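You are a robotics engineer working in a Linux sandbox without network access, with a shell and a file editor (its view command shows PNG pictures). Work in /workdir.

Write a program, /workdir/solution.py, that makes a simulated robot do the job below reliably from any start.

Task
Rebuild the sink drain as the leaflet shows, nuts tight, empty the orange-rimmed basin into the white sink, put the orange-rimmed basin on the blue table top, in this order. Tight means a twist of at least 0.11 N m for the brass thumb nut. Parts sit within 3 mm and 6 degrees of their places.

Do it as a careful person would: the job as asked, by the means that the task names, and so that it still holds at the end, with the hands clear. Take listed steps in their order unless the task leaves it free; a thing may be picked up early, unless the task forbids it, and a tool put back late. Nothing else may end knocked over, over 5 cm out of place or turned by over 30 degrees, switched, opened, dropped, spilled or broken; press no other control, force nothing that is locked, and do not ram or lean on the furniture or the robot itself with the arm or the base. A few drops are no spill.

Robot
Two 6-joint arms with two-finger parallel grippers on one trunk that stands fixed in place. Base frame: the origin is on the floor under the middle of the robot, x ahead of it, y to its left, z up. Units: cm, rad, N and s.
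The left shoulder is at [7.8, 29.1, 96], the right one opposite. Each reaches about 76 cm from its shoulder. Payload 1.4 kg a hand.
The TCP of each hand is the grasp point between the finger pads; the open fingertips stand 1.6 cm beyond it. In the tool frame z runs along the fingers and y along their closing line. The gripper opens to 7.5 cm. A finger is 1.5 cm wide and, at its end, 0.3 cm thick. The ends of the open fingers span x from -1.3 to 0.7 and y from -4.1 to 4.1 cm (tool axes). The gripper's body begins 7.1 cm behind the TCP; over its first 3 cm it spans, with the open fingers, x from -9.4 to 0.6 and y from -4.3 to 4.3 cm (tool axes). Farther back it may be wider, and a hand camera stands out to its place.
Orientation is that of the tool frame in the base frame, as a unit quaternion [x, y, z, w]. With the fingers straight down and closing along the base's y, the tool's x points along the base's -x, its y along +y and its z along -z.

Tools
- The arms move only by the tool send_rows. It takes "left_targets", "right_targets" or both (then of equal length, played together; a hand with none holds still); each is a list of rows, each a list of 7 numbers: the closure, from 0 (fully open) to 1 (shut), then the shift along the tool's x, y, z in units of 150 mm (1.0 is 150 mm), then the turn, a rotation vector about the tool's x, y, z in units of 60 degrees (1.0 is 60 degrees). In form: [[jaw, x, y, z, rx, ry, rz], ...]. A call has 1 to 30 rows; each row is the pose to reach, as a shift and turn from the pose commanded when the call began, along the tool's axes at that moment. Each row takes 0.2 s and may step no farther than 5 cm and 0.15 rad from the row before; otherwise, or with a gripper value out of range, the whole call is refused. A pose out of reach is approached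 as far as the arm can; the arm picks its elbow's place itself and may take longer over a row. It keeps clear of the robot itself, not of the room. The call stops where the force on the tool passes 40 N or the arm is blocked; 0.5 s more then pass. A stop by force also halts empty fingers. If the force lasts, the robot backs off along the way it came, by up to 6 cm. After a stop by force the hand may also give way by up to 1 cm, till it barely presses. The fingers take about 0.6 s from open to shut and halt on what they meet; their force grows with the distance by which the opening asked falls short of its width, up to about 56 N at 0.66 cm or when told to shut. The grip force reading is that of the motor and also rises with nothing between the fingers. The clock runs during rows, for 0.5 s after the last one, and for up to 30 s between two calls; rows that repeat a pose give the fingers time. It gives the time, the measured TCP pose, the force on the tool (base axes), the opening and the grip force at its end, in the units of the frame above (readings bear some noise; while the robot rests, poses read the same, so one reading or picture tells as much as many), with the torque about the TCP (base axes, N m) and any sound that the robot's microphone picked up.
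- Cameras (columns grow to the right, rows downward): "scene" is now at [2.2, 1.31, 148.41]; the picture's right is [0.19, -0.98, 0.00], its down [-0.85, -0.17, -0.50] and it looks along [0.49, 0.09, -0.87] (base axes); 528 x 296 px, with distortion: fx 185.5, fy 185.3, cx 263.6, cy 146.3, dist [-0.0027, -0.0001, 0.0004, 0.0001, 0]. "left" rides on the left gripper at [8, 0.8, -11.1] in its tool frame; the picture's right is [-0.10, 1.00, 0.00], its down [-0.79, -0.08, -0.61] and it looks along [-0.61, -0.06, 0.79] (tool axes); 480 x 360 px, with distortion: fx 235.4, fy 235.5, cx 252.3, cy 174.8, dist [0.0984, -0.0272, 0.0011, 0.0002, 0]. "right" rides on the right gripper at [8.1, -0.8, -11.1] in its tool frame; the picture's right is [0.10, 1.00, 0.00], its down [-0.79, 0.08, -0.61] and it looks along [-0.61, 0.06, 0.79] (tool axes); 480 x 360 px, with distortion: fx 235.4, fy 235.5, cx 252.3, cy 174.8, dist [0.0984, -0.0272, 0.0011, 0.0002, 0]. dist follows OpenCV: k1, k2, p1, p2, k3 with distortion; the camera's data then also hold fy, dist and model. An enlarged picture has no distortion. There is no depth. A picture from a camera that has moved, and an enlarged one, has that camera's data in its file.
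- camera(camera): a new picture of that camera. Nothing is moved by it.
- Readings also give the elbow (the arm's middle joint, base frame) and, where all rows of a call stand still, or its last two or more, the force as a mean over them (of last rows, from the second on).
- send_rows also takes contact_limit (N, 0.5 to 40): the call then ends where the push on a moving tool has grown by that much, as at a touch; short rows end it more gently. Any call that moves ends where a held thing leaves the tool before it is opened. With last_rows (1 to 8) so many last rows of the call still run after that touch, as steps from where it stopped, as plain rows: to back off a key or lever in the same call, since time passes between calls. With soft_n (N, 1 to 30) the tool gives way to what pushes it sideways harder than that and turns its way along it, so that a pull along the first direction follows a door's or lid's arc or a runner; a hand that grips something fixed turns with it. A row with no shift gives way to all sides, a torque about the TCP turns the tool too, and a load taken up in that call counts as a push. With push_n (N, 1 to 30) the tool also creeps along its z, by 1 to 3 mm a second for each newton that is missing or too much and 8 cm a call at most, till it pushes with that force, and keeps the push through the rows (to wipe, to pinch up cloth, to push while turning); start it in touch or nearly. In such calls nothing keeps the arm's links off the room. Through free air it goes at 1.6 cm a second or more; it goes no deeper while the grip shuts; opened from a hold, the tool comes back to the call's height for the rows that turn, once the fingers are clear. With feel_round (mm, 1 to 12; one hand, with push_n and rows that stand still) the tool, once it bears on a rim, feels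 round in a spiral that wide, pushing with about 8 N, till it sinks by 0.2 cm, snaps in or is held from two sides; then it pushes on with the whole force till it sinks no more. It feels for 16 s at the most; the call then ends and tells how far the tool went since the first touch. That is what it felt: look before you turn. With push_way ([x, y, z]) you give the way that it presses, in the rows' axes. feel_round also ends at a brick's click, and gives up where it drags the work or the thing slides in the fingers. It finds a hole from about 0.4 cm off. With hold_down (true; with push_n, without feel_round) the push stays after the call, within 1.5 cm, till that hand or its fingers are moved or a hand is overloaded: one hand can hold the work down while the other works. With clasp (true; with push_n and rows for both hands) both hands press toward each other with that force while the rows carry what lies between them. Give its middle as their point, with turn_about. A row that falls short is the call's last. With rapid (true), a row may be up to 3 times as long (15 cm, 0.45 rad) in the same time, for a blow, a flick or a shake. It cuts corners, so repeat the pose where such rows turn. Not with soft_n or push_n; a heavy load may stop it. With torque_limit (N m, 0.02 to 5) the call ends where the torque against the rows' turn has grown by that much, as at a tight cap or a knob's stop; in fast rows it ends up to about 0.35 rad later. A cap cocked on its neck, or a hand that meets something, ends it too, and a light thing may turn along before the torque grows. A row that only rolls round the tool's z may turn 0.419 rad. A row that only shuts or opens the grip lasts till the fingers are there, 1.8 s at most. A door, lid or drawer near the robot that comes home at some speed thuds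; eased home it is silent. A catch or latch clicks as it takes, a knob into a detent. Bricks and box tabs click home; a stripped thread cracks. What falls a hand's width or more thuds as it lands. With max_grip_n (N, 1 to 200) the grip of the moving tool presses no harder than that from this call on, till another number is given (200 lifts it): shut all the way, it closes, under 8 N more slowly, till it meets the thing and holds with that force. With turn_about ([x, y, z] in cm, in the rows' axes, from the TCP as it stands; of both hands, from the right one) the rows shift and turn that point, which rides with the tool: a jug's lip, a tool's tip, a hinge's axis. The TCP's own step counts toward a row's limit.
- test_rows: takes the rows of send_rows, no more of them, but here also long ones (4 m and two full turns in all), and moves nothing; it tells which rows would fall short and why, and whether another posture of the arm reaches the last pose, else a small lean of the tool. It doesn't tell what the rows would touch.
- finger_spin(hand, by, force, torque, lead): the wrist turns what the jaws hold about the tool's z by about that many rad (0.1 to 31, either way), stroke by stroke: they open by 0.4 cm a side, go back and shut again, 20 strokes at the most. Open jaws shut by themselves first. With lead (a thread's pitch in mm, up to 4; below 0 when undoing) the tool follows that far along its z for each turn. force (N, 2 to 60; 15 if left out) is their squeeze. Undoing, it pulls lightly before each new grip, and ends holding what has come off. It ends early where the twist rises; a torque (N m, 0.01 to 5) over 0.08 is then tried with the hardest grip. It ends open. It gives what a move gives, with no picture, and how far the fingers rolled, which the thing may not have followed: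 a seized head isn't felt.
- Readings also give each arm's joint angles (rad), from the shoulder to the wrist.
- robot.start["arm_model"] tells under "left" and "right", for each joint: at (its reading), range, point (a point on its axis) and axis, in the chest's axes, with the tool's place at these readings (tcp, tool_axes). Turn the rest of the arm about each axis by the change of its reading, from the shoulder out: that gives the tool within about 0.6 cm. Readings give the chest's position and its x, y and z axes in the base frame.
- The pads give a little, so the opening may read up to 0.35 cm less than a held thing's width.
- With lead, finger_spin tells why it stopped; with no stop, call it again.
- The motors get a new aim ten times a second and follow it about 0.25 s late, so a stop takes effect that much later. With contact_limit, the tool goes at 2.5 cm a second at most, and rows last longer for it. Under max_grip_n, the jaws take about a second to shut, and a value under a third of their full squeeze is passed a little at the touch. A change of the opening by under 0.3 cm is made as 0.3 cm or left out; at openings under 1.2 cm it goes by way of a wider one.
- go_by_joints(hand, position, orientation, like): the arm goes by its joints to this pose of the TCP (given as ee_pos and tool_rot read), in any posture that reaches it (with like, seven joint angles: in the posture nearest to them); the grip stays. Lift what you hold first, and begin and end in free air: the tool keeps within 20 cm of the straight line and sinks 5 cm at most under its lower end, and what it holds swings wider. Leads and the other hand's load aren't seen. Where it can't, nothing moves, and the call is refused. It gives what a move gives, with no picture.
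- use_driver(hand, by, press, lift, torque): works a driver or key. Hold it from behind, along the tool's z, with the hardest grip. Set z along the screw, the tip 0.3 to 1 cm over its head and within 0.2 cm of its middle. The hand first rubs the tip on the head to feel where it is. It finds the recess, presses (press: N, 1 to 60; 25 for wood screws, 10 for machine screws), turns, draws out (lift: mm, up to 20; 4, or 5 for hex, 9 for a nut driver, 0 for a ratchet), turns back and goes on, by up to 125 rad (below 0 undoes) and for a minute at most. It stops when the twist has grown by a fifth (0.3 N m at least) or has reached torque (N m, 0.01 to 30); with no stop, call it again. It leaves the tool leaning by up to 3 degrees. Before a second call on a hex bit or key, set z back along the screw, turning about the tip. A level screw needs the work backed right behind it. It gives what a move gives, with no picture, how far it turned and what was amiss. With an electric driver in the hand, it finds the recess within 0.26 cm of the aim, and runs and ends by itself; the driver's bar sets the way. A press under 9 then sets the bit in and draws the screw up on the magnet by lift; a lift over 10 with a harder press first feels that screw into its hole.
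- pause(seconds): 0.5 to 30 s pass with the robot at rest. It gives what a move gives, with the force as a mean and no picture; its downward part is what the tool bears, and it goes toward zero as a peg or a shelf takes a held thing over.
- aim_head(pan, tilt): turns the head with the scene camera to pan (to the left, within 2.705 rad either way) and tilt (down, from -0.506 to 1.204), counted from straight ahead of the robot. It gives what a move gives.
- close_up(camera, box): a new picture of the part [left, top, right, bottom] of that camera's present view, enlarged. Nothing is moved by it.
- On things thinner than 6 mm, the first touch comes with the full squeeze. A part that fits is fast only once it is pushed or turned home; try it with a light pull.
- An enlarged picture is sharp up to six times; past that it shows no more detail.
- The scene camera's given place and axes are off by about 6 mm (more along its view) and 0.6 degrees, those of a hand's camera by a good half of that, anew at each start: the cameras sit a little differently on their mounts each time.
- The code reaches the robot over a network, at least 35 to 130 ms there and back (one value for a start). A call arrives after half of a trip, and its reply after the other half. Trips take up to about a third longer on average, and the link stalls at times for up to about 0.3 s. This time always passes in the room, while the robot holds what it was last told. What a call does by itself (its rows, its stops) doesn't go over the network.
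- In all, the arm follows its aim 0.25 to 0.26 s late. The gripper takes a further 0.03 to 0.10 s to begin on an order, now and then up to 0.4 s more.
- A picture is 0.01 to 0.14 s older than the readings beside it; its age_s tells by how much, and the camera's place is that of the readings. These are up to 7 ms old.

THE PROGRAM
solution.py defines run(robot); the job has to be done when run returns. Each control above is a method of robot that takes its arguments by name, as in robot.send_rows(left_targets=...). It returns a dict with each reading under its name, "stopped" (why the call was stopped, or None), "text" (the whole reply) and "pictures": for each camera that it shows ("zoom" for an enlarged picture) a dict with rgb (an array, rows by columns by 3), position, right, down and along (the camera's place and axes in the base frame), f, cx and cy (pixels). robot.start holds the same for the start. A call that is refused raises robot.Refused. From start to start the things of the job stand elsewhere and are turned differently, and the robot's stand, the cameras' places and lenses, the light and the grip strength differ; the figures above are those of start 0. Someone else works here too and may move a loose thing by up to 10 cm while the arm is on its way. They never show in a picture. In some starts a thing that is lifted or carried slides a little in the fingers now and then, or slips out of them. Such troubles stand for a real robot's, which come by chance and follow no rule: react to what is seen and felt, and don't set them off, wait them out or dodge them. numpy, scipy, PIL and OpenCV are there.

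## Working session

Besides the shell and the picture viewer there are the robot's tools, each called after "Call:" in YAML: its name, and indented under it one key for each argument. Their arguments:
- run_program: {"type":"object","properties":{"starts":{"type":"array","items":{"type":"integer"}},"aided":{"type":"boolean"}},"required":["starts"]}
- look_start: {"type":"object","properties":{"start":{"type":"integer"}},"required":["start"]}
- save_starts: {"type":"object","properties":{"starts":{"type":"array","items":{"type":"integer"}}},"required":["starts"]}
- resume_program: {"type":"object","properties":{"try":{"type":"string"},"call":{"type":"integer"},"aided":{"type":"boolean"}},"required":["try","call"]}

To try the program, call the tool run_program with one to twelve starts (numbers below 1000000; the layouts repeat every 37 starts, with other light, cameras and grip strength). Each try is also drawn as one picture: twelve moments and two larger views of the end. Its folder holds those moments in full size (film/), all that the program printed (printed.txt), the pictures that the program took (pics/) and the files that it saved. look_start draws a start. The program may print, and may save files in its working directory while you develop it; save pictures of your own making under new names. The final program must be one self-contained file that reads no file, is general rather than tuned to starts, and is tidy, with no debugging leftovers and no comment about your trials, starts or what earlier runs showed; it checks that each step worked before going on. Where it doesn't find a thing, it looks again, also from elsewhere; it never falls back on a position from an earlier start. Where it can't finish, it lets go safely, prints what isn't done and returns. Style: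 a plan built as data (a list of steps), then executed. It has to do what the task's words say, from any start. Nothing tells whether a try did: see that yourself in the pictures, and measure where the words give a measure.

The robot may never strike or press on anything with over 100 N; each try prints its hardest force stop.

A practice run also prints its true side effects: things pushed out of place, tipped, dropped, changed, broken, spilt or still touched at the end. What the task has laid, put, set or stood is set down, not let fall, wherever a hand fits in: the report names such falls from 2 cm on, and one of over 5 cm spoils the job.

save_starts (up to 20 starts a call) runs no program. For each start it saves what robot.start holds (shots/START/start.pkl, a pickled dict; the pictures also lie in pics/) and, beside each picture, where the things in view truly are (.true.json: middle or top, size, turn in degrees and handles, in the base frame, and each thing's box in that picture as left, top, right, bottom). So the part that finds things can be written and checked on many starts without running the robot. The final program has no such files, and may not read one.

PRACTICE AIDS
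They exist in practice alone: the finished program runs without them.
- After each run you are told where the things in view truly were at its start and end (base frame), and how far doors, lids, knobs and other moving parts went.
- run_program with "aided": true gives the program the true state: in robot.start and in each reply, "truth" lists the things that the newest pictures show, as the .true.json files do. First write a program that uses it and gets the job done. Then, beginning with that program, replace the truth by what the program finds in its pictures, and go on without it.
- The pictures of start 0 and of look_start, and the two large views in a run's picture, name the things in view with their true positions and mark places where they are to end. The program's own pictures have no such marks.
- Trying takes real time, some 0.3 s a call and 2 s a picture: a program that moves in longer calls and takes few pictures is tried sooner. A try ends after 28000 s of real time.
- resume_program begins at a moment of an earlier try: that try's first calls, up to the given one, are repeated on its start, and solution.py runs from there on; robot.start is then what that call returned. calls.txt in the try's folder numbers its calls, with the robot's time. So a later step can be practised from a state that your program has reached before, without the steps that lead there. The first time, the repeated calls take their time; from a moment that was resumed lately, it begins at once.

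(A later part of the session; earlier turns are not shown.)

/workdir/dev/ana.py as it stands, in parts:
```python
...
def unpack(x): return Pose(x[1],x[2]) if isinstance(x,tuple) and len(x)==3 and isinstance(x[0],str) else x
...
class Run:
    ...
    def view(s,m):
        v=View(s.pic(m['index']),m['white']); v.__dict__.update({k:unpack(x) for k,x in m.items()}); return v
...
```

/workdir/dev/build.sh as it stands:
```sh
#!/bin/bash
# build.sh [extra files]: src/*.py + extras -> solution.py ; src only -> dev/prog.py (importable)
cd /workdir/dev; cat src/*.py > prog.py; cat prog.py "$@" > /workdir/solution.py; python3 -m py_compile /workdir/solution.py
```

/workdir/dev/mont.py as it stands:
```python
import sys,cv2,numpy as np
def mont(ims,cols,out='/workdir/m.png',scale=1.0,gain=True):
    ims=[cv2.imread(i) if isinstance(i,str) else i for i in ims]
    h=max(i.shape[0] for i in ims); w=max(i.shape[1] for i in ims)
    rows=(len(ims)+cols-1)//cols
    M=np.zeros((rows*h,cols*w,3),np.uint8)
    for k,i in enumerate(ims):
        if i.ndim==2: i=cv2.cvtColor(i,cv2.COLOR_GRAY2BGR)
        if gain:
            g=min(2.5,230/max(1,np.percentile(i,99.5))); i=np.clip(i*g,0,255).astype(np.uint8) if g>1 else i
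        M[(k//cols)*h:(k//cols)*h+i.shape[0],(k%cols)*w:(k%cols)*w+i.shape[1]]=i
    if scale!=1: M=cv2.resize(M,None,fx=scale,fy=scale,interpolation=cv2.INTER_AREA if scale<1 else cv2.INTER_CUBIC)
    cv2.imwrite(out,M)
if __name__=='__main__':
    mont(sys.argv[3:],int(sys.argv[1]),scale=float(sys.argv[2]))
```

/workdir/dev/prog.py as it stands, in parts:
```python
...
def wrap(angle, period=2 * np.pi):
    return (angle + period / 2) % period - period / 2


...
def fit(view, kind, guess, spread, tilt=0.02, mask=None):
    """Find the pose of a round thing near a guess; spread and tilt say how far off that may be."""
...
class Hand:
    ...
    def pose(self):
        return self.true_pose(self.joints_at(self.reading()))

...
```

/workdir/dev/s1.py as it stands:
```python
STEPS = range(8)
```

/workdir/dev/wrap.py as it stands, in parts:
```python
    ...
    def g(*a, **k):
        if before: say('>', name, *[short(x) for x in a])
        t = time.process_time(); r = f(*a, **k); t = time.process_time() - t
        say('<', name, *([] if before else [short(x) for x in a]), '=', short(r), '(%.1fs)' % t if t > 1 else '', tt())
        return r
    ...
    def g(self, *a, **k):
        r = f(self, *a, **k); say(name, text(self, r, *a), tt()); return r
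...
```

Call:
run_program:
  starts: [0,3]
  aided: true

```text
start 0: the program ran to its end; ended at 326 s after 210 calls; force stops 0; side effects: none; picture: runs/028_start0/film.png
truly, at the start (base frame, cm): teal trap cup middle [64.1, 19.7, 76.0], turned 89.0 degrees; orange float ball middle [30.8, 36.5, 75.1], turned -75.0 degrees; black seal ring middle [29.9, 20.9, 74.4], turned -46.0 degrees; blue dip funnel middle [47.2, 20.6, 75.7], turned -98.0 degrees; yellow hair sieve middle [38.4, 21.5, 74.7], turned 179.0 degrees; cream drain grate middle [49.3, 35.0, 75.1], turned -45.0 degrees; brass thumb nut middle [24.2, 40.1, 74.7], turned -81.0 degrees; brass thumb nut middle [38.5, 33.7, 74.7], turned 108.0 degrees; orange-rimmed basin middle [51.3, -41.6, 79.8], turned -43.0 degrees; blue table top top [57.9, -5.0, 74.0], turned -90.0 degrees; grey ball rest middle [30.9, 28.0, 74.2], turned -90.0 degrees
truly, at the end (base frame, cm): teal trap cup middle [46.9, -5.1, 61.3], turned 83.0 degrees; orange float ball middle [47.0, -5.2, 60.8], turned -132.0 degrees; black seal ring middle [47.0, -5.0, 64.5], turned -56.0 degrees; blue dip funnel middle [47.1, -5.0, 64.0], turned -144.0 degrees; yellow hair sieve middle [47.0, -5.1, 65.5], turned 153.0 degrees; cream drain grate middle [49.3, 35.0, 75.1], turned -45.0 degrees; brass thumb nut middle [24.2, 40.1, 74.7], turned -81.0 degrees; brass thumb nut middle [38.5, 33.7, 74.7], turned 108.0 degrees; orange-rimmed basin middle [51.3, -41.6, 79.8], turned -43.0 degrees; grey ball rest middle [30.9, 28.0, 74.2], turned -90.0 degrees
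[210 325s p58] DONE

start 3: the program ran to its end; ended at 422 s after 212 calls; force stops 0; side effects: none; picture: runs/028_start3/film.png
truly, at the start (base frame, cm): teal trap cup middle [61.6, 38.9, 76.0], turned -179.0 degrees; orange float ball middle [43.9, 42.9, 75.1], turned -101.0 degrees; black seal ring middle [54.0, 30.4, 74.4], turned 64.0 degrees; blue dip funnel middle [24.5, 49.0, 75.7], turned 68.0 degrees; yellow hair sieve middle [41.6, 29.7, 74.7], turned -74.0 degrees; cream drain grate middle [59.8, 49.7, 75.1], turned -81.0 degrees; brass thumb nut middle [32.6, 47.4, 74.7], turned -66.0 degrees; brass thumb nut middle [49.5, 44.8, 74.7], turned 102.0 degrees; orange-rimmed basin middle [44.4, -35.7, 79.8], turned 111.0 degrees; blue table top top [57.9, 5.0, 74.0], turned -90.0 degrees; grey ball rest middle [30.9, 38.0, 74.2], turned -90.0 degrees
truly, at the end (base frame, cm): teal trap cup middle [46.8, 5.0, 61.3], turned 151.0 degrees; orange float ball middle [39.8, 1.0, 67.9], turned -161.0 degrees; black seal ring middle [54.0, 30.4, 74.4], turned 64.0 degrees; blue dip funnel middle [24.5, 49.0, 75.7], turned 68.0 degrees; yellow hair sieve middle [41.6, 29.7, 74.7], turned -74.0 degrees; cream drain grate middle [59.8, 49.7, 75.1], turned -81.0 degrees; orange-rimmed basin middle [44.4, -35.7, 79.8], turned 111.0 degrees; blue table top top [57.9, 5.0, 74.0], turned -90.0 degrees; grey ball rest middle [30.9, 38.0, 74.2], turned -90.0 degrees
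[202 403s p73] FAILED put in the float ball the ball was not found
```

```bash
cd /workdir
grep -v "fit#" runs/028_start0/lines.txt | cut -c1-210 | sed -n 1,110p
```

```text
[0 0s p2] CHECK 0 call 0
[0 0s p2] ===== find the drain
[7 12s p6] survey grate[49.5 35.6] sieve[38.4 22.1] funnel[47.3 21.3] cup[64.  20.2] ring[29.9 21.5] ball[31.  37.2] nut[24.4 40.7] nut[38.6 34.3] 
[7 12s p6] CHECK 1 call 7
[7 12s p6] ===== calibrate the right arm
[12 24s p7] set_gap r 2.00 -> 2.02 0N 
[14 26s p8] set_gap r 7.50 -> 7.50 0N 
[15 26s p9] find_tips True [-0.19  0.52  1.62] 
[15 26s p9] < find_studs p7 P[46.67 -4.28 66.58] t0.01 = 1.61  
[15 26s p9] calibrate r n1 [ 0.2 -0.2 -0.1 -0.3  0.9  2. ] [-0.54  0.56  0.1 ] 
[18 32s p10] < find_studs p10 P[46.91 -4.3  67.01] t0.01 = 1.56  
[18 32s p10] calibrate r n2 [ 0.5 -0.2 -0.3 -0.1  1.   2.1] [-0.44  0.41  0.2 ] 
[21 39s p11] < find_studs p11 P[46.47 -4.17 67.05] t0.00 = 1.57  
[21 39s p11] calibrate r n3 [ 0.5 -0.3  0.3 -0.6  1.1  2.2] [-0.24  0.46  0.33] 
[24 44s p12] < find_studs p12 P[46.76 -4.33 66.99] t0.00 = 1.57  
[24 44s p12] calibrate r n4 [ 0.5 -0.2  0.2 -0.5  1.1  2.1] [-0.25  0.49  0.35] 
[24 44s p12] CHECK 2 call 24
[24 44s p12] ===== calibrate the left arm
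[31 65s p13] set_gap l 2.00 -> 1.98 0N 
[33 67s p14] set_gap l 7.50 -> 7.50 0N 
[34 67s p15] find_tips True [-0.42  0.1   1.53] 
[34 67s p15] < find_studs p13 P[46.77 -5.04 66.49] t0.03 = 1.54  
[34 67s p15] calibrate l n1 [-0.1 -0.4 -0.  -0.9  1.6  1.4] [-0.97  0.42 -0.07] 
[37 72s p16] < find_studs p16 P[46.66 -4.54 67.24] t0.01 = 1.57  
[37 72s p16] calibrate l n2 [-0.5 -0.3  0.  -1.3  1.4  0.9] [-1.09  0.24  0.35] 
[40 80s p17] < find_studs p17 P[47.08 -4.06 66.99] t0.01 = 1.57  
[40 80s p17] calibrate l n3 [-0.1 -0.5  0.1 -1.1  1.6  1.3] [-0.91  0.28  0.39] 
[43 85s p18] < find_studs p18 P[46.79 -4.36 66.98] t0.00 = 1.57  
[43 85s p18] calibrate l n4 [-0.1 -0.3  0.2 -1.4  1.6  1.4] [-0.84  0.35  0.56] 
[43 85s p18] CHECK 3 call 43
[43 85s p18] ===== put in the trap cup
[46 92s p20] survey grate[49.5 35.6] sieve[38.4 22.1] funnel[50.6 26.3] cup[64.  20.1] ring[30.  21.5] ball[31.  37.2] nut[24.4 40.7] nut[38.6 34.3] cup[64.1 19.7 76. ] y89.0 t0
[46 92s p20] > take  cup 3 [46.74 -4.3  67.  ]
[46 92s p20] < best_hand  cup P[64.02 20.15 74.  ] t0.00 [46.74 -4.3  67.  ] = (L (0.75 -0.17 0.55))  cup[64.1 19.7 76. ] y89.0 t0
[49 103s p21] < sight_part L cup P[64.02 20.15 74.  ] t0.00 1.00 = P[63.88 20.64 74.02] t0.01  cup[64.1 19.7 76. ] y89.0 t0
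[50 104s p21] creep l tip [64.48 21.19 80.68] miss [-0.14 -0.02 -0.46] F [2. 0. 0.] gap 0.53  cup[64.1 19.7 76. ] y89.0 t0
[51 105s p21] creep l tip [64.35 21.03 79.61] miss [-0.05 -0.11 -0.19] F [-1.  1.  0.] gap 0.53  cup[64.1 19.7 76. ] y89.0 t0
[52 106s p21] creep l tip [64.31 20.67 78.96] miss [-0.04  0.05 -0.14] F [ 1.  0. -1.] gap 0.53  cup[64.1 19.7 76. ] y89.0 t0
[53 106s p22] < sight_part L cup P[63.88 20.64 74.02] t0.01 0.30 = P[63.84 20.58 74.03] t0.01  cup[64.1 19.7 76. ] y89.0 t0
[54 108s p22] creep l tip [64.16 20.45 78.4 ] miss [ 0.05  0.07 -0.07] F [-0. -1. -0.] gap 0.53  cup[64.1 19.7 76. ] y89.0 t0
[55 108s p22] creep l tip [64.13 20.44 77.68] miss [0.07 0.08 0.  ] F [-6.  0.  1.] gap 0.53  cup[64.1 19.7 76. ] y89.0 t0
[56 110s p22] creep l tip [64.23 20.55 77.06] miss [-0.02 -0.04 -0.03] F [-1. -0.  1.] gap 0.53  cup[64.1 19.7 76. ] y89.0 t0
[57 116s p22] set_gap l 2.45 -> 1.79 0N cup[64.2 19.6 76.1] y87.0 t4
[59 117s p23] sight_held p23 moved [-0.12 -0.11 -0.02] held [63.42 20.56 74.35] ax[-0.7  1.3] yaw 0.2 cup[63.6 19.7 76.3] y87.0 t3
[59 117s p23] < take = L  cup[63.6 19.7 76.3] y87.0 t3
[59 117s p23] > lower_in  L [0. 0. 0.] -0.30 -6.60
[61 122s p23] creep l tip [47.76 -3.66 73.06] miss [-0.14 -0.16 -0.36] F [-0.  0.  0.] gap 1.84 held [47.37 -3.57 70.11] ax[0.1 0. ] cup[47.5 -4.1 71.9] y80.0 t1
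[62 123s p23] creep l tip [47.49 -3.94 72.27] miss [-0.   -0.02 -0.18] F [1. 0. 1.] gap 1.84 held [47.1  -3.86 69.33] ax[0.1 0.2] cup[47.2 -4.4 71.1] y80.0 t1
[63 123s p24] sight_held p24 moved [ 0.01 -0.01  0.25] held [47.2  -3.9  69.11] ax[ 1.9 -0.6] yaw -7.4 cup[47.2 -4.4 71.1] y80.0 t1
[63 123s p24] < sight_drain  L p24 [46.74 -4.3  67.  ] = [46.68 -4.33 66.98]  cup[47.2 -4.4 71.1] y80.0 t1
[64 124s p24] creep l tip [46.89 -3.93 71.15] miss [ 0.24 -0.15  0.65] F [ 3. -1. -2.] gap 1.84 held [46.67 -3.91 67.98] ax[ 0.7 -0.3] cup[46.6 -4.3 69.9] y79.0 t3
[65 125s p24] creep l tip [46.78 -4.08 71.11] miss [ 0.24 -0.13  0.29] F [1. 0. 0.] gap 1.84 held [46.56 -4.06 67.94] ax[ 0.7 -0.4] cup[46.5 -4.5 69.9] y79.0 t3
[66 125s p25] sight_held p25 moved [-0.1  -0.03 -0.08] held [46.59 -4.1  68.06] ax[-1.4  0.7] yaw -7.7 cup[46.5 -4.5 69.9] y79.0 t3
[66 125s p25] < sight_drain  L p25 [46.68 -4.33 66.98] = [46.69 -4.38 67.  ]  cup[46.5 -4.5 69.9] y79.0 t3
[67 126s p25] creep l tip [47.13 -4.52 71.28] miss [-0.18  0.14 -0.34] F [-1.  1.  0.] gap 1.84 held [46.87 -4.52 68.24] ax[-0.   0.2] cup[46.8 -5.  70.1] y80.0 t1
[68 127s p25] creep l tip [46.96 -4.51 70.65] miss [ 0.    0.12 -0.21] F [-1. -0.  0.] gap 1.84 held [46.69 -4.49 67.61] ax[0.3 0. ] cup[46.7 -5.  69.5] y80.0 t1
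[69 128s p25] creep l tip [46.96 -4.52 70.16] miss [ 0.01  0.13 -0.21] F [-2.  2.  2.] gap 1.84 held [46.68 -4.5  67.11] ax[0.2 0.1] cup[46.7 -5.  69. ] y80.0 t1
[70 130s p25] creep l tip [47.03 -4.43 69.78] miss [-0.07  0.04 -0.33] F [-1.  1.  0.] gap 1.84 held [46.76 -4.42 66.74] ax[0.2 0.1] cup[46.7 -5.  68.6] y80.0 t1
[71 131s p25] creep l tip [47.   -4.31 68.62] miss [-0.04 -0.09 -0.18] F [-1.  0.  1.] gap 1.86 held [46.73 -4.29 65.58] ax[ 0.1 -0. ] cup[46.7 -4.9 67.5] y80.0 t1
[72 132s p25] creep l tip [46.96 -4.38 67.65] miss [ 0.01 -0.02 -0.2 ] F [-1.  0.  0.] gap 1.86 held [46.68 -4.36 64.6 ] ax[ 0.2 -0.1] cup[46.7 -4.9 66.5] y80.0 t1
[73 133s p25] creep l tip [46.97 -4.2  66.45] miss [-0.01 -0.2  -0.  ] F [-0.  0.  1.] gap 1.86 held [46.7  -4.17 63.41] ax[ 0.3 -0.2] cup[46.6 -4.9 65.3] y80.0 t1
[74 134s p25] creep l tip [47.03 -4.52 65.68] miss [-0.07  0.13 -0.24] F [-2.  2.  1.] gap 1.86 held [46.76 -4.5  62.64] ax[0.  0.1] cup[46.8 -5.  64.5] y80.0 t1
[75 136s p25] creep l tip [47.04 -4.54 64.69] miss [-0.09  0.15 -0.25] F [ 2. -1. -1.] gap 1.86 held [46.78 -4.53 61.65] ax[0.  0.1] cup[46.8 -5.  63.5] y80.0 t1
[76 137s p25] creep l tip [47.07 -4.51 63.74] miss [-0.13  0.13 -0.3 ] F [-1.  1.  1.] gap 1.86 held [46.82 -4.5  60.7 ] ax[-0.3  0.3] cup[46.9 -5.  62.6] y80.0 t2
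[76 137s p25] < lower_in = [46.69 -4.38 67.  ]  cup[46.9 -5.  62.6] y80.0 t2
[76 137s p25] > let_go  L 73.00
[77 139s p25] set_gap l 0.60 -> 0.69 0N cup[46.9 -5.  61.3] y83.0 t0
[78 142s p25] < let_go = None  cup[46.9 -5.  61.3] y83.0 t0
[79 142s p26] < sight_drain  L p26 [46.74 -4.3  67.  ] = [46.76 -4.29 67.03]  cup[46.9 -5.  61.3] y83.0 t0
[79 142s p26] < is_seated  L cup [0. 0. 0.] = True  cup[46.9 -5.  61.3] y83.0 t0
[79 142s p26] CHECK 4 call 79
[79 142s p26] ===== put in the float ball
[83 149s p28] survey grate[49.4 35.6] sieve[38.4 22.1] funnel[50.6 26.3] ring[29.9 21.5] ball[31.  37.2] nut[24.4 40.7] nut[38.6 34.2] ball[30.8 36.5 75.1] y-75.0 t0
[83 149s p28] > take  ball 4 [46.74 -4.3  67.  ]
[83 149s p28] < best_hand  ball P[31.02 37.21 74.  ] t0.00 [46.74 -4.3  67.  ] = (L (0.02 0.68 0.35))  ball[30.8 36.5 75.1] y-75.0 t0
[85 155s p29] < sight_part L ball P[31.02 37.21 74.  ] t0.00 1.00 = P[30.35 37.35 74.16] t0.00  ball[30.8 36.5 75.1] y-75.0 t0
[86 156s p29] creep l tip [30.19 38.01 78.59] miss [ 0.08 -0.02 -0.03] F [-0.  0.  0.] gap 3.59  ball[30.8 36.5 75.1] y-75.0 t0
[87 157s p29] creep l tip [30.44 37.67 77.89] miss [-0.1   0.09 -0.13] F [1. 0. 0.] gap 3.59  ball[30.8 36.5 75.1] y-75.0 t0
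[88 158s p29] creep l tip [30.5  37.53 77.23] miss [-0.11  0.04 -0.07] F [0. 0. 1.] gap 3.59  ball[30.8 36.5 75.1] y-75.0 t0
[89 158s p30] < sight_part L ball P[30.35 37.35 74.16] t0.00 0.30 = P[30.31 37.26 74.25] t0.00  ball[30.8 36.5 75.1] y-75.0 t0
[90 159s p30] creep l tip [30.43 37.26 76.77] miss [-0.04  0.07 -0.03] F [-1.  0.  1.] gap 3.59  ball[30.8 36.5 75.1] y-75.0 t0
[91 160s p30] creep l tip [30.38 37.27 75.98] miss [ 0.01  0.06 -0.06] F [ 0. -0.  1.] gap 3.59  ball[30.8 36.5 75.1] y-75.0 t0
[92 161s p30] creep l tip [30.47 37.32 75.18] miss [-0.08  0.01 -0.08] F [-1. -0.  0.] gap 3.59  ball[30.8 36.5 75.1] y-75.0 t0
[93 163s p30] set_gap l 1.60 -> 2.05 32N ball[30.9 36.5 75.1] y-76.0 t0
[95 164s p31] sight_held p31 moved [ 0.02 -0.   -0.12] held [29.91 37.16 75.49] ax[ 0.1 -0.3] yaw -0.1 ball[30.5 36.4 76.3] y-76.0 t0
[95 164s p31] < take = L  ball[30.5 36.4 76.3] y-76.0 t0
[95 164s p31] > lower_in  L [0. 0. 0.] -0.30 -4.30
[97 172s p31] creep l tip [47.64 -3.83 70.89] miss [-0.19  0.04 -0.31] F [-1.  2.  0.] gap 2.05 held [47.42 -3.77 70.06] ax[-0.4  0.4] ball[47.7 -4.3 70.9] y-132.0 t1
[98 173s p31] creep l tip [47.44 -3.88 70.11] miss [-0.13 -0.06 -0.13] F [-1. -0. -0.] gap 2.05 held [47.22 -3.82 69.28] ax[-0.3  0.3] ball[47.5 -4.4 70.1] y-132.0 t1
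[99 173s p32] sight_held p32 moved [-0.01 -0.    0.04] held [47.25 -3.83 69.24] ax[-0.3  0.3] yaw -17.2 ball[47.5 -4.4 70.1] y-132.0 t1
[99 173s p32] < sight_drain  L p32 [46.74 -4.3  67.  ] = [46.61 -4.36 66.98]  ball[47.5 -4.4 70.1] y-132.0 t1
[100 174s p32] creep l tip [46.98 -4.2  69.57] miss [ 0.06  0.06 -0.08] F [0. 1. 0.] gap 2.05 held [46.78 -4.15 68.7 ] ax[-0.1  0.5] ball[47.  -4.7 69.5] y-132.0 t1
[101 175s p32] creep l tip [46.88 -4.15 69.08] miss [ 0.05 -0.13  0.01] F [-3.  3.  2.] gap 2.05 held [46.68 -4.09 68.22] ax[0.  0.1] ball[47.  -4.6 69.1] y-132.0 t1
[102 175s p33] sight_held p33 moved [ 0.09  0.   -0.11] held [46.57 -4.06 68.29] ax[0.  0.1] yaw -17.1 ball[47.  -4.6 69.1] y-132.0 t1
[102 175s p33] < sight_drain  L p33 [46.61 -4.36 66.98] = [46.58 -4.37 66.96]  ball[47.  -4.6 69.1] y-132.0 t1
[103 176s p33] creep l tip [46.68 -4.39 68.52] miss [ 0.22 -0.08  0.13] F [-2.  1.  1.] gap 2.05 held [46.36 -4.29 67.73] ax[ 0.1 -0.1] ball[46.7 -4.9 68.5] y-132.0 t1
[104 177s p33] creep l tip [46.96 -4.63 68.25] miss [-0.07  0.17 -0.1 ] F [ 0. -0. -1.] gap 2.05 held [46.65 -4.54 67.46] ax[-0.1  0.2] ball[47.  -5.2 68.3] y-132.0 t1
[105 178s p33] creep l tip [46.9  -4.57 67.84] miss [-0.01  0.11 -0.18] F [-0.  1.  0.] gap 2.05 held [46.59 -4.48 67.04] ax[-0.2  0.2] ball[46.9 -5.1 67.8] y-132.0 t1
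[106 179s p33] creep l tip [46.87 -4.46 67.21] miss [ 0.02  0.   -0.05] F [-3.  2.  1.] gap 2.05 held [46.56 -4.37 66.41] ax[-0.1  0.2] ball[46.9 -5.1 67.2] y-132.0 t1
[107 180s p33] creep l tip [46.79 -4.44 66.05] miss [ 0.1  -0.02  0.1 ] F [-2.  1.  1.] gap 2.05 held [46.48 -4.35 65.26] ax[ 0.1 -0. ] ball[46.8 -5.  66.1] y-132.0 t1
[108 181s p33] creep l tip [46.79 -4.45 65.11] miss [ 0.11 -0.01  0.04] F [-1.  0.  0.] gap 2.05 held [46.47 -4.35 64.32] ax[ 0.1 -0. ] ball[46.8 -5.  65.1] y-132.0 t1
[109 183s p33] creep l tip [46.91 -4.47 64.25] miss [-0.02  0.01 -0.1 ] F [-3.  2.  2.] gap 2.05 held [46.6  -4.38 63.46] ax[0.  0.1] ball[46.9 -5.1 64.3] y-132.0 t1
[110 184s p33] creep l tip [46.72 -4.41 63.48] miss [ 0.17 -0.06 -0.03] F [-2.  0.  1.] gap 2.05 held [46.41 -4.31 62.69] ax[ 0.2 -0.1] ball[46.8 -5.  63.5] y-132.0 t1
[110 184s p33] < lower_in = [46.58 -4.37 66.96]  ball[46.8 -5.  63.5] y-132.0 t1
[110 184s p33] > let_go  L 78.00
[111 185s p33] set_gap l 2.45 -> 2.44 0N ball[47.  -5.2 60.8] y-132.0 t1
[112 186s p33] set_gap l 1.20 -> 1.24 0N ball[47.  -5.2 60.8] y-132.0 t1
[113 190s p33] < let_go = None  ball[47.  -5.2 60.8] y-132.0 t1
[114 190s p34] < sight_drain  L p34 [46.74 -4.3  67.  ] = [46.79 -4.24 67.01]  ball[47.  -5.2 60.8] y-132.0 t1
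[114 190s p34] < is_seated  L ball [0. 0. 0.] = True  ball[47.  -5.2 60.8] y-132.0 t1
```

```bash
cd /workdir; grep -v "fit#" runs/028_start3/lines.txt | cut -c1-210 | sed -n '/float ball/,$p' | grep -v "creep" | head -70
```

```text
[79 136s p26] ===== put in the float ball
[82 142s p28] survey grate[59.2 50.4] sieve[41.4 30.2] funnel[24.1 49.4] ring[53.6 31. ] ball[43.6 43.5] nut[32.2 47.8] nut[49.1 45.4] ball[43.9 42.9 75.1] y-101.0 t0
[82 142s p28] > take  ball 4 [46.92  5.67 67.  ]
[82 142s p28] < best_hand  ball P[43.62 43.5  74.  ] t0.00 [46.92  5.67 67.  ] = (L (0.00 0.34 0.35))  ball[43.9 42.9 75.1] y-101.0 t0
[84 148s p29] < sight_part L ball P[43.62 43.5  74.  ] t0.00 1.00 = P[43.7  44.2  73.96] t0.00  ball[43.9 42.9 75.1] y-101.0 t0
[88 151s p30] < sight_part L ball P[43.7  44.2  73.96] t0.00 0.30 = P[43.63 44.11 74.11] t0.00  ball[43.9 42.9 75.1] y-101.0 t0
[92 156s p30] set_gap l 1.60 -> 2.02 35N ball[43.9 42.9 75.1] y-101.0 t0
[94 157s p31] TROUBLE the ball is not seen in the fingers ball[43.5 42.8 76. ] y-101.0 t1
[94 157s p31] > let_go  R 96.40
[94 157s p31] < let_go = None  ball[43.5 42.8 76. ] y-101.0 t1
[97 161s p33] survey grate[59.2 50.4] sieve[41.4 30.2] funnel[24.1 49.4] ring[53.6 31. ] nut[32.2 47.8] nut[49.1 45.4] ball[16.3 51.1 95.9] y-54.0 t21
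[112 194s p38] TROUBLE the ball was not found ball[36.8  8.6 81.7] y170.0 t20
[112 194s p38] > let_go  R 96.40
[112 194s p38] < let_go = None  ball[36.8  8.6 81.7] y170.0 t20
[115 203s p40] survey grate[59.2 50.4] sieve[41.4 30.2] funnel[24.1 49.4] ring[53.6 31. ] nut[32.2 47.8] nut[49.1 45.4] ball[16.2 51.1 96. ] y-54.0 t21
[130 237s p45] TROUBLE the ball was not found ball[36.9  8.6 81.7] y170.0 t20
[130 237s p45] > let_go  R 96.40
[130 237s p45] < let_go = None  ball[36.9  8.6 81.7] y170.0 t20
[133 244s p47] survey grate[59.2 50.4] sieve[41.4 30.2] funnel[24.1 49.4] ring[53.6 31. ] nut[32.2 47.8] nut[49.1 45.4] ball[16.3 51.1 96.1] y-54.0 t21
[148 277s p52] TROUBLE the ball was not found ball[36.8  8.7 81.8] y170.0 t20
[148 277s p52] > let_go  R 96.40
[148 277s p52] < let_go = None  ball[36.8  8.7 81.8] y170.0 t20
[151 285s p54] survey grate[59.2 50.4] sieve[41.4 30.2] funnel[24.1 49.4] ring[53.6 31. ] nut[32.2 47.8] nut[49.1 45.4] ball[16.2 51.1 95.9] y-54.0 t21
[166 318s p59] TROUBLE the ball was not found ball[36.7  8.7 81.6] y170.0 t20
[166 318s p59] > let_go  R 96.40
[166 318s p59] < let_go = None  ball[36.7  8.7 81.6] y170.0 t20
[169 326s p61] survey grate[59.2 50.4] sieve[41.4 30.2] funnel[24.1 49.4] ring[53.6 31. ] nut[32.2 47.8] nut[49.1 45.4] ball[16.2 51.3 96. ] y-54.0 t21
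[184 360s p66] TROUBLE the ball was not found ball[36.9  8.7 81.7] y170.0 t20
[184 360s p66] > let_go  R 96.40
[184 360s p66] < let_go = None  ball[36.9  8.7 81.7] y170.0 t20
[187 368s p68] survey grate[59.2 50.4] sieve[41.4 30.2] funnel[24.1 49.4] ring[53.6 31. ] nut[32.2 47.8] nut[49.1 45.4] ball[16.2 51.2 95.9] y-54.0 t21
[202 403s p73] TROUBLE the ball was not found ball[36.7  8.7 81.8] y170.0 t20
[202 403s p73] > let_go  R 96.40
[202 403s p73] < let_go = None  ball[36.7  8.7 81.8] y170.0 t20
[202 403s p73] FAILED put in the float ball the ball was not found
[202 403s p73] > set_aside  L
[204 409s p74] sight_held p74 moved [0.01 0.   0.04] held [40.14  2.22 69.4 ] ax[ 0.2 -0.2] yaw -59.8 ball[40.2  1.6 70.3] y-161.0 t1
[208 412s p74] > let_go  L 72.20
[209 414s p74] set_gap l 2.45 -> 2.44 0N ball[39.8  1.  67.9] y-161.0 t1
[210 415s p74] set_gap l 3.60 -> 3.64 0N ball[39.8  1.  67.9] y-161.0 t1
[211 416s p74] < let_go = None  ball[39.8  1.  67.9] y-161.0 t1
[211 416s p74] < set_aside = None  ball[39.8  1.  67.9] y-161.0 t1
```

```bash
cd /workdir; grep -v "fit#" runs/028_start0/lines.txt | sed -n '/seal ring/,$p' | grep -v "creep\|let_go\|best_hand\|CHECK\|> take\|survey" | cut -c1-190; grep -A3 "p31" runs/028_start3/lines.txt | grep "fit#" | cut -c1-200; cd dev; python3 ana.py 28.3 "23:26,29:32" 3 0.9
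```

```text
[114 190s p34] ===== put in the seal ring
[119 203s p37] < sight_part L ring P[29.95 21.5  74.  ] t0.00 1.00 = P[29.59 21.58 74.15] t0.00  ring[29.9 20.9 74.4] y-46.0 t0
[123 207s p38] < sight_part L ring P[29.59 21.58 74.15] t0.00 0.30 = P[29.55 21.55 74.21] t0.00  ring[29.9 20.9 74.4] y-46.0 t0
[126 214s p38] set_gap l 4.30 -> 3.63 0N ring[29.8 20.8 74.8] y-47.0 t7
[128 216s p39] sight_held p39 moved [-0.15  0.19 -0.42] held [29.5  21.61 75.89] ax[-6.3 -3.4] yaw -0.2 ring[29.8 20.9 76. ] y-47.0 t7
[128 216s p39] < take = L  ring[29.8 20.9 76. ] y-47.0 t7
[128 216s p39] > lower_in  L [0. 0. 0.] -0.90 -2.75
[132 224s p40] sight_held p40 moved [ 0.03 -0.01  0.04] held [47.2  -3.86 69.13] ax[0.3 0.1] yaw -9.4 ring[47.5 -4.4 69.3] y-56.0 t1
[132 224s p40] < sight_drain  L p40 [46.74 -4.3  67.  ] = [46.65 -4.33 66.98]  ring[47.5 -4.4 69.3] y-56.0 t1
[135 226s p41] sight_held p41 moved [ 0.02  0.   -0.01] held [46.71 -4.07 68.28] ax[0.1 0.3] yaw -9.5 ring[47.  -4.6 68.4] y-56.0 t0
[135 226s p41] < sight_drain  L p41 [46.65 -4.33 66.98] = [46.66 -4.35 66.99]  ring[47.  -4.6 68.4] y-56.0 t0
[142 234s p41] < lower_in = [46.66 -4.35 66.99]  ring[47.  -5.  64.6] y-56.0 t0
[143 235s p41] set_gap l 2.50 -> 2.46 0N ring[47.  -5.  64.5] y-56.0 t0
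[145 238s p42] < sight_drain  L p42 [46.74 -4.3  67.  ] = [46.73 -4.3  67.04]  ring[47.  -5.  64.5] y-56.0 t0
[145 238s p42] < is_seated  L ring [0. 0. 0.] = True  ring[47.  -5.  64.5] y-56.0 t0
[145 238s p42] ===== put in the dip funnel
[151 253s p45] < sight_part L funnel P[50.63 26.37 74.  ] t0.00 1.00 = P[50.04 26.65 74.13] t0.01  funnel[50.5 25.8 75.7] y-98.0 t0
[155 256s p46] < sight_part L funnel P[50.04 26.65 74.13] t0.01 0.30 = P[50.01 26.61 74.14] t0.01  funnel[50.5 25.8 75.7] y-98.0 t0
[158 260s p46] set_gap l 3.90 -> 3.52 0N funnel[50.5 25.7 75.7] y-97.0 t1
[160 261s p47] sight_held p47 moved [ 0.09 -0.02 -0.04] held [49.5  26.52 74.92] ax[0.6 0.2] yaw -0.1 funnel[49.9 25.8 76.4] y-97.0 t1
[160 261s p47] < take = L  funnel[49.9 25.8 76.4] y-97.0 t1
[160 261s p47] > lower_in  L [0. 0. 0.] -0.90 -4.65
[164 268s p48] sight_held p48 moved [ 0.03 -0.06  0.03] held [47.18 -3.89 69.37] ax[0.5 0.7] yaw -47.0 funnel[47.5 -4.4 70.8] y-143.0 t1
[164 268s p48] < sight_drain  L p48 [46.74 -4.3  67.  ] = [46.67 -4.31 67.01]  funnel[47.5 -4.4 70.8] y-143.0 t1
[167 270s p49] sight_held p49 moved [-0.   -0.01  0.  ] held [46.86 -4.26 68.45] ax[-0.1  0.4] yaw -47.1 funnel[47.1 -4.8 69.9] y-144.0 t0
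[167 270s p49] < sight_drain  L p49 [46.67 -4.31 67.01] = [46.73 -4.29 66.98]  funnel[47.1 -4.8 69.9] y-144.0 t0
[176 280s p49] < lower_in = [46.73 -4.29 66.98]  funnel[47.1 -5.  64. ] y-144.0 t1
[177 282s p49] set_gap l 1.60 -> 1.63 0N funnel[47.1 -5.  64. ] y-144.0 t0
[179 284s p50] < sight_drain  L p50 [46.74 -4.3  67.  ] = [46.77 -4.27 67.01]  funnel[47.1 -5.  64. ] y-144.0 t0
[179 284s p50] < is_seated  L funnel [0. 0. 0.] = True  funnel[47.1 -5.  64. ] y-144.0 t0
[179 284s p50] ===== put in the hair sieve
[185 298s p53] < sight_part L sieve P[38.39 22.06 74.  ] t0.00 1.00 = P[37.98 22.27 74.16] t0.01  sieve[38.4 21.5 74.7] y179.0 t0
[189 302s p54] < sight_part L sieve P[37.98 22.27 74.16] t0.01 0.30 = P[37.9  22.21 74.19] t0.01  sieve[38.4 21.5 74.7] y179.0 t0
[192 305s p54] set_gap l 2.80 -> 2.46 0N sieve[38.3 21.4 74.7] y180.0 t0
[194 306s p55] sight_held p55 moved [0.18 0.01 0.04] held [37.38 22.4  75.08] ax[ 1.1 -0.9] yaw 0.0 sieve[37.8 21.6 75.6] y180.0 t1
[194 306s p55] < take = L  sieve[37.8 21.6 75.6] y180.0 t1
[194 306s p55] > lower_in  L [0. 0. 0.] -0.70 -2.25
[198 313s p56] sight_held p56 moved [-0.   -0.    0.03] held [46.94 -3.85 69.13] ax[0.3 0.1] yaw -26.5 sieve[47.2 -4.4 69.7] y153.0 t0
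[198 313s p56] < sight_drain  L p56 [46.74 -4.3  67.  ] = [46.66 -4.34 66.98]  sieve[47.2 -4.4 69.7] y153.0 t0
[201 315s p57] sight_held p57 moved [-0.01 -0.    0.  ] held [46.83 -4.37 68.38] ax[-0.1  0.3] yaw -26.7 sieve[47.1 -4.9 68.9] y153.0 t0
[201 315s p57] < sight_drain  L p57 [46.66 -4.34 66.98] = [46.63 -4.33 67.01]  sieve[47.1 -4.9 68.9] y153.0 t0
[207 322s p57] < lower_in = [46.63 -4.33 67.01]  sieve[47.  -5.1 65.6] y153.0 t0
[208 323s p57] set_gap l 0.60 -> 0.69 0N sieve[47.  -5.1 65.5] y153.0 t0
[210 325s p58] < sight_drain  L p58 [46.74 -4.3  67.  ] = [46.78 -4.25 67.03]  sieve[47.  -5.1 65.5] y153.0 t0
[210 325s p58] < is_seated  L sieve [0. 0. 0.] = True  sieve[47.  -5.1 65.5] y153.0 t0
[210 325s p58] DONE
      fit#28 p31 ball at [43.2  43.95 75.02] d [ 0.05  0.01 -0.06] tilt [0.8 0.1] sup 0.53 seen 0.71 err 0.45
      fit#29 p31 ball at [43.25 43.97 74.98] d [ 0.09  0.03 -0.1 ] tilt [0.8 0.1] sup 0.59 seen 0.71 err 0.39
```

View /workdir/m.png

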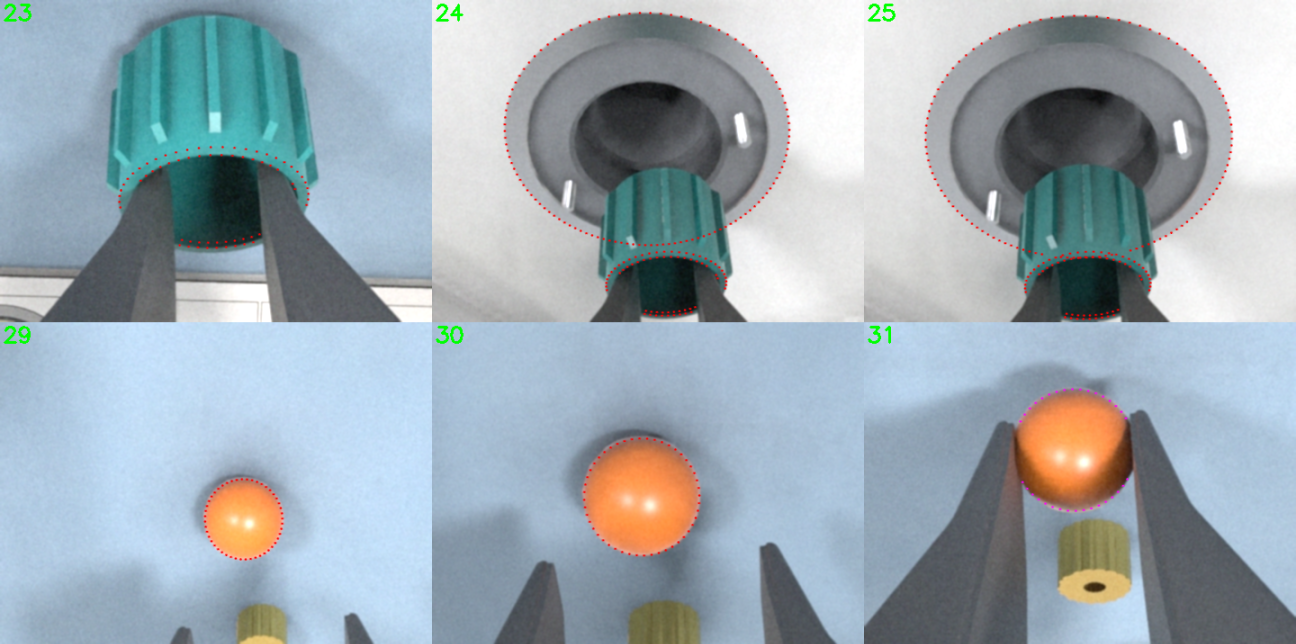

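```bash
cd /workdir/dev; cat > e11.py <<'E'
from ana import *
for r in sys.argv[1:]:
    R=Run(r)
    for k,f in enumerate(R.fits):
        if f['spread']==0.2 and f['tilt'] in (0.04,1e-3) and f['view']['joints'] is not None and unpack(f['guess']).p[2]>67.5:
            v=R.view(f['view']); g=unpack(f['guess']); out=[]
            for sp,t in ((.08,.012),(.2,.04),(.5,.15)):
                x=fit(v,f['kind'],g,sp,t if f['kind']!='ball' else 1e-3); out.append('%s %s s%.2f e%.2f'%(x.pose.p-g.p,np.degrees((x.pose.axis-g.axis)[:2]).round(1),x.support,x.error))
            print(r,f['kind'],f['view']['index'],' | '.join(out))
E
python3 e11.py 28.0 28.3
```

```text
28.0 cup 23 [ 0.06 -0.02 -0.  ] [-0.2  0.8] s0.68 e0.37 | [ 0.07 -0.12  0.08] [-1.4  2. ] s0.82 e0.25 | [ 0.32 -0.27 -0.21] [1.1 2.2] s0.77 e0.32
28.0 cup 24 [ 0.   -0.01 -0.04] [-0. -0.] s0.67 e0.26 | [ 0.1  -0.04 -0.22] [ 1.8 -0.8] s0.68 e0.30 | [ 0.27 -0.11 -0.31] [ 1.7 -0.7] s0.69 e0.19
28.0 cup 25 [ 0.01 -0.02  0.01] [-0.4  0.3] s0.72 e0.23 | [ 0.03 -0.05  0.12] [-2.1  1. ] s0.66 e0.14 | [ 0.06 -0.04  0.11] [-2.2  1. ] s0.65 e0.15
28.0 ball 31 [-0.02 -0.02  0.08] [-0. -0.] s0.62 e0.23 | [-0.04 -0.04  0.1 ] [-0. -0.] s0.68 e0.16 | [-0.05 -0.04  0.11] [-0. -0.] s0.68 e0.17
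28.0 ball 32 [ 0.   -0.   -0.02] [ 0. -0.] s0.71 e0.20 | [ 0.02 -0.01 -0.03] [ 0. -0.] s0.71 e0.14 | [ 0.03 -0.01 -0.05] [ 0. -0.] s0.74 e0.20
28.0 ball 33 [-0.06  0.02  0.03] [-0.  0.] s0.68 e0.25 | [-0.11  0.04  0.07] [-0.  0.] s0.74 e0.17 | [-0.15  0.05  0.1 ] [-0.  0.] s0.68 e0.14
28.0 ring 39 [ 0.12 -0.04  0.09] [-0.1 -0.7] s0.24 e0.34 | [0.13 0.14 0.45] [-6.9 -3.2] s0.61 e0.25 | [0.13 0.14 0.45] [-6.9 -3.2] s0.62 e0.24
28.0 ring 40 [-0.02  0.   -0.05] [0.3 0. ] s0.90 e0.56 | [-0.03  0.   -0.05] [0.3 0. ] s0.91 e0.58 | [-0.03  0.   -0.05] [0.3 0. ] s0.90 e0.56
28.0 ring 41 [-0.01  0.01  0.  ] [0.1 0. ] s0.82 e0.59 | [-0.01  0.02  0.01] [ 0. -0.] s0.81 e0.60 | [-0.01  0.01  0.  ] [0.1 0. ] s0.81 e0.59
28.0 funnel 47 [-0.09 -0.01 -0.  ] [-0.2  0.9] s0.88 e0.16 | [-0.1  -0.02  0.  ] [-0.2  1. ] s0.88 e0.15 | [-0.1  -0.02  0.01] [-0.2  1. ] s0.87 e0.15
28.0 funnel 48 [-0.05 -0.01 -0.04] [0.5 0.4] s0.87 e0.15 | [-0.06 -0.02 -0.04] [0.6 0.5] s0.86 e0.15 | [-0.06 -0.02 -0.04] [0.6 0.5] s0.87 e0.16
28.0 funnel 49 [-0. -0. -0.] [0.  0.1] s0.84 e0.14 | [-0.   -0.01 -0.  ] [0.  0.1] s0.85 e0.13 | [-0.   -0.01 -0.  ] [0.  0.1] s0.85 e0.15
28.0 sieve 55 [-0.14  0.04 -0.1 ] [ 0.3 -0.1] s0.85 e0.22 | [-0.15  0.04 -0.09] [ 0.3 -0.2] s0.84 e0.24 | [-0.15  0.04 -0.09] [ 0.3 -0.2] s0.84 e0.22
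28.0 sieve 56 [ 0.   -0.01 -0.02] [-0.   0.2] s0.92 e0.26 | [ 0.01 -0.01 -0.03] [-0.1  0.2] s0.93 e0.27 | [ 0.01 -0.01 -0.03] [-0.1  0.2] s0.93 e0.26
28.0 sieve 57 [ 0. -0.  0.] [-0.1  0.1] s0.89 e0.20 | [ 0.   -0.01 -0.  ] [-0.2  0.1] s0.89 e0.21 | [ 0.   -0.01 -0.  ] [-0.2  0.1] s0.89 e0.21
28.3 cup 23 [-0.01  0.   -0.04] [-0.8  0.6] s0.91 e0.35 | [ 0.01 -0.02 -0.04] [-0.9  0.9] s0.88 e0.29 | [ 0.07 -0.1  -0.29] [1.6 2.1] s0.81 e0.31
28.3 cup 24 [ 0.   -0.01 -0.04] [0.1 0. ] s0.79 e0.28 | [ 0.01 -0.01 -0.05] [ 0.1 -0. ] s0.79 e0.24 | [ 0.02 -0.01 -0.05] [0.1 0. ] s0.81 e0.23
28.3 cup 25 [ 0.01 -0.02 -0.02] [-0.   0.2] s0.85 e0.30 | [ 0.03 -0.03 -0.03] [-0.   0.2] s0.90 e0.27 | [ 0.04 -0.03 -0.03] [-0.   0.2] s0.90 e0.28
28.3 ball 31 [ 0.02  0.01 -0.04] [0. 0.] s0.53 e0.33 | [ 0.05  0.01 -0.06] [0. 0.] s0.53 e0.45 | [ 0.06  0.02 -0.08] [0. 0.] s0.56 e0.38
28.3 ball 74 [-0.    0.01 -0.04] [-0.  0.] s0.76 e0.35 | [ 0.    0.   -0.04] [0. 0.] s0.79 e0.30 | [ 0.01 -0.   -0.05] [ 0. -0.] s0.79 e0.33
```

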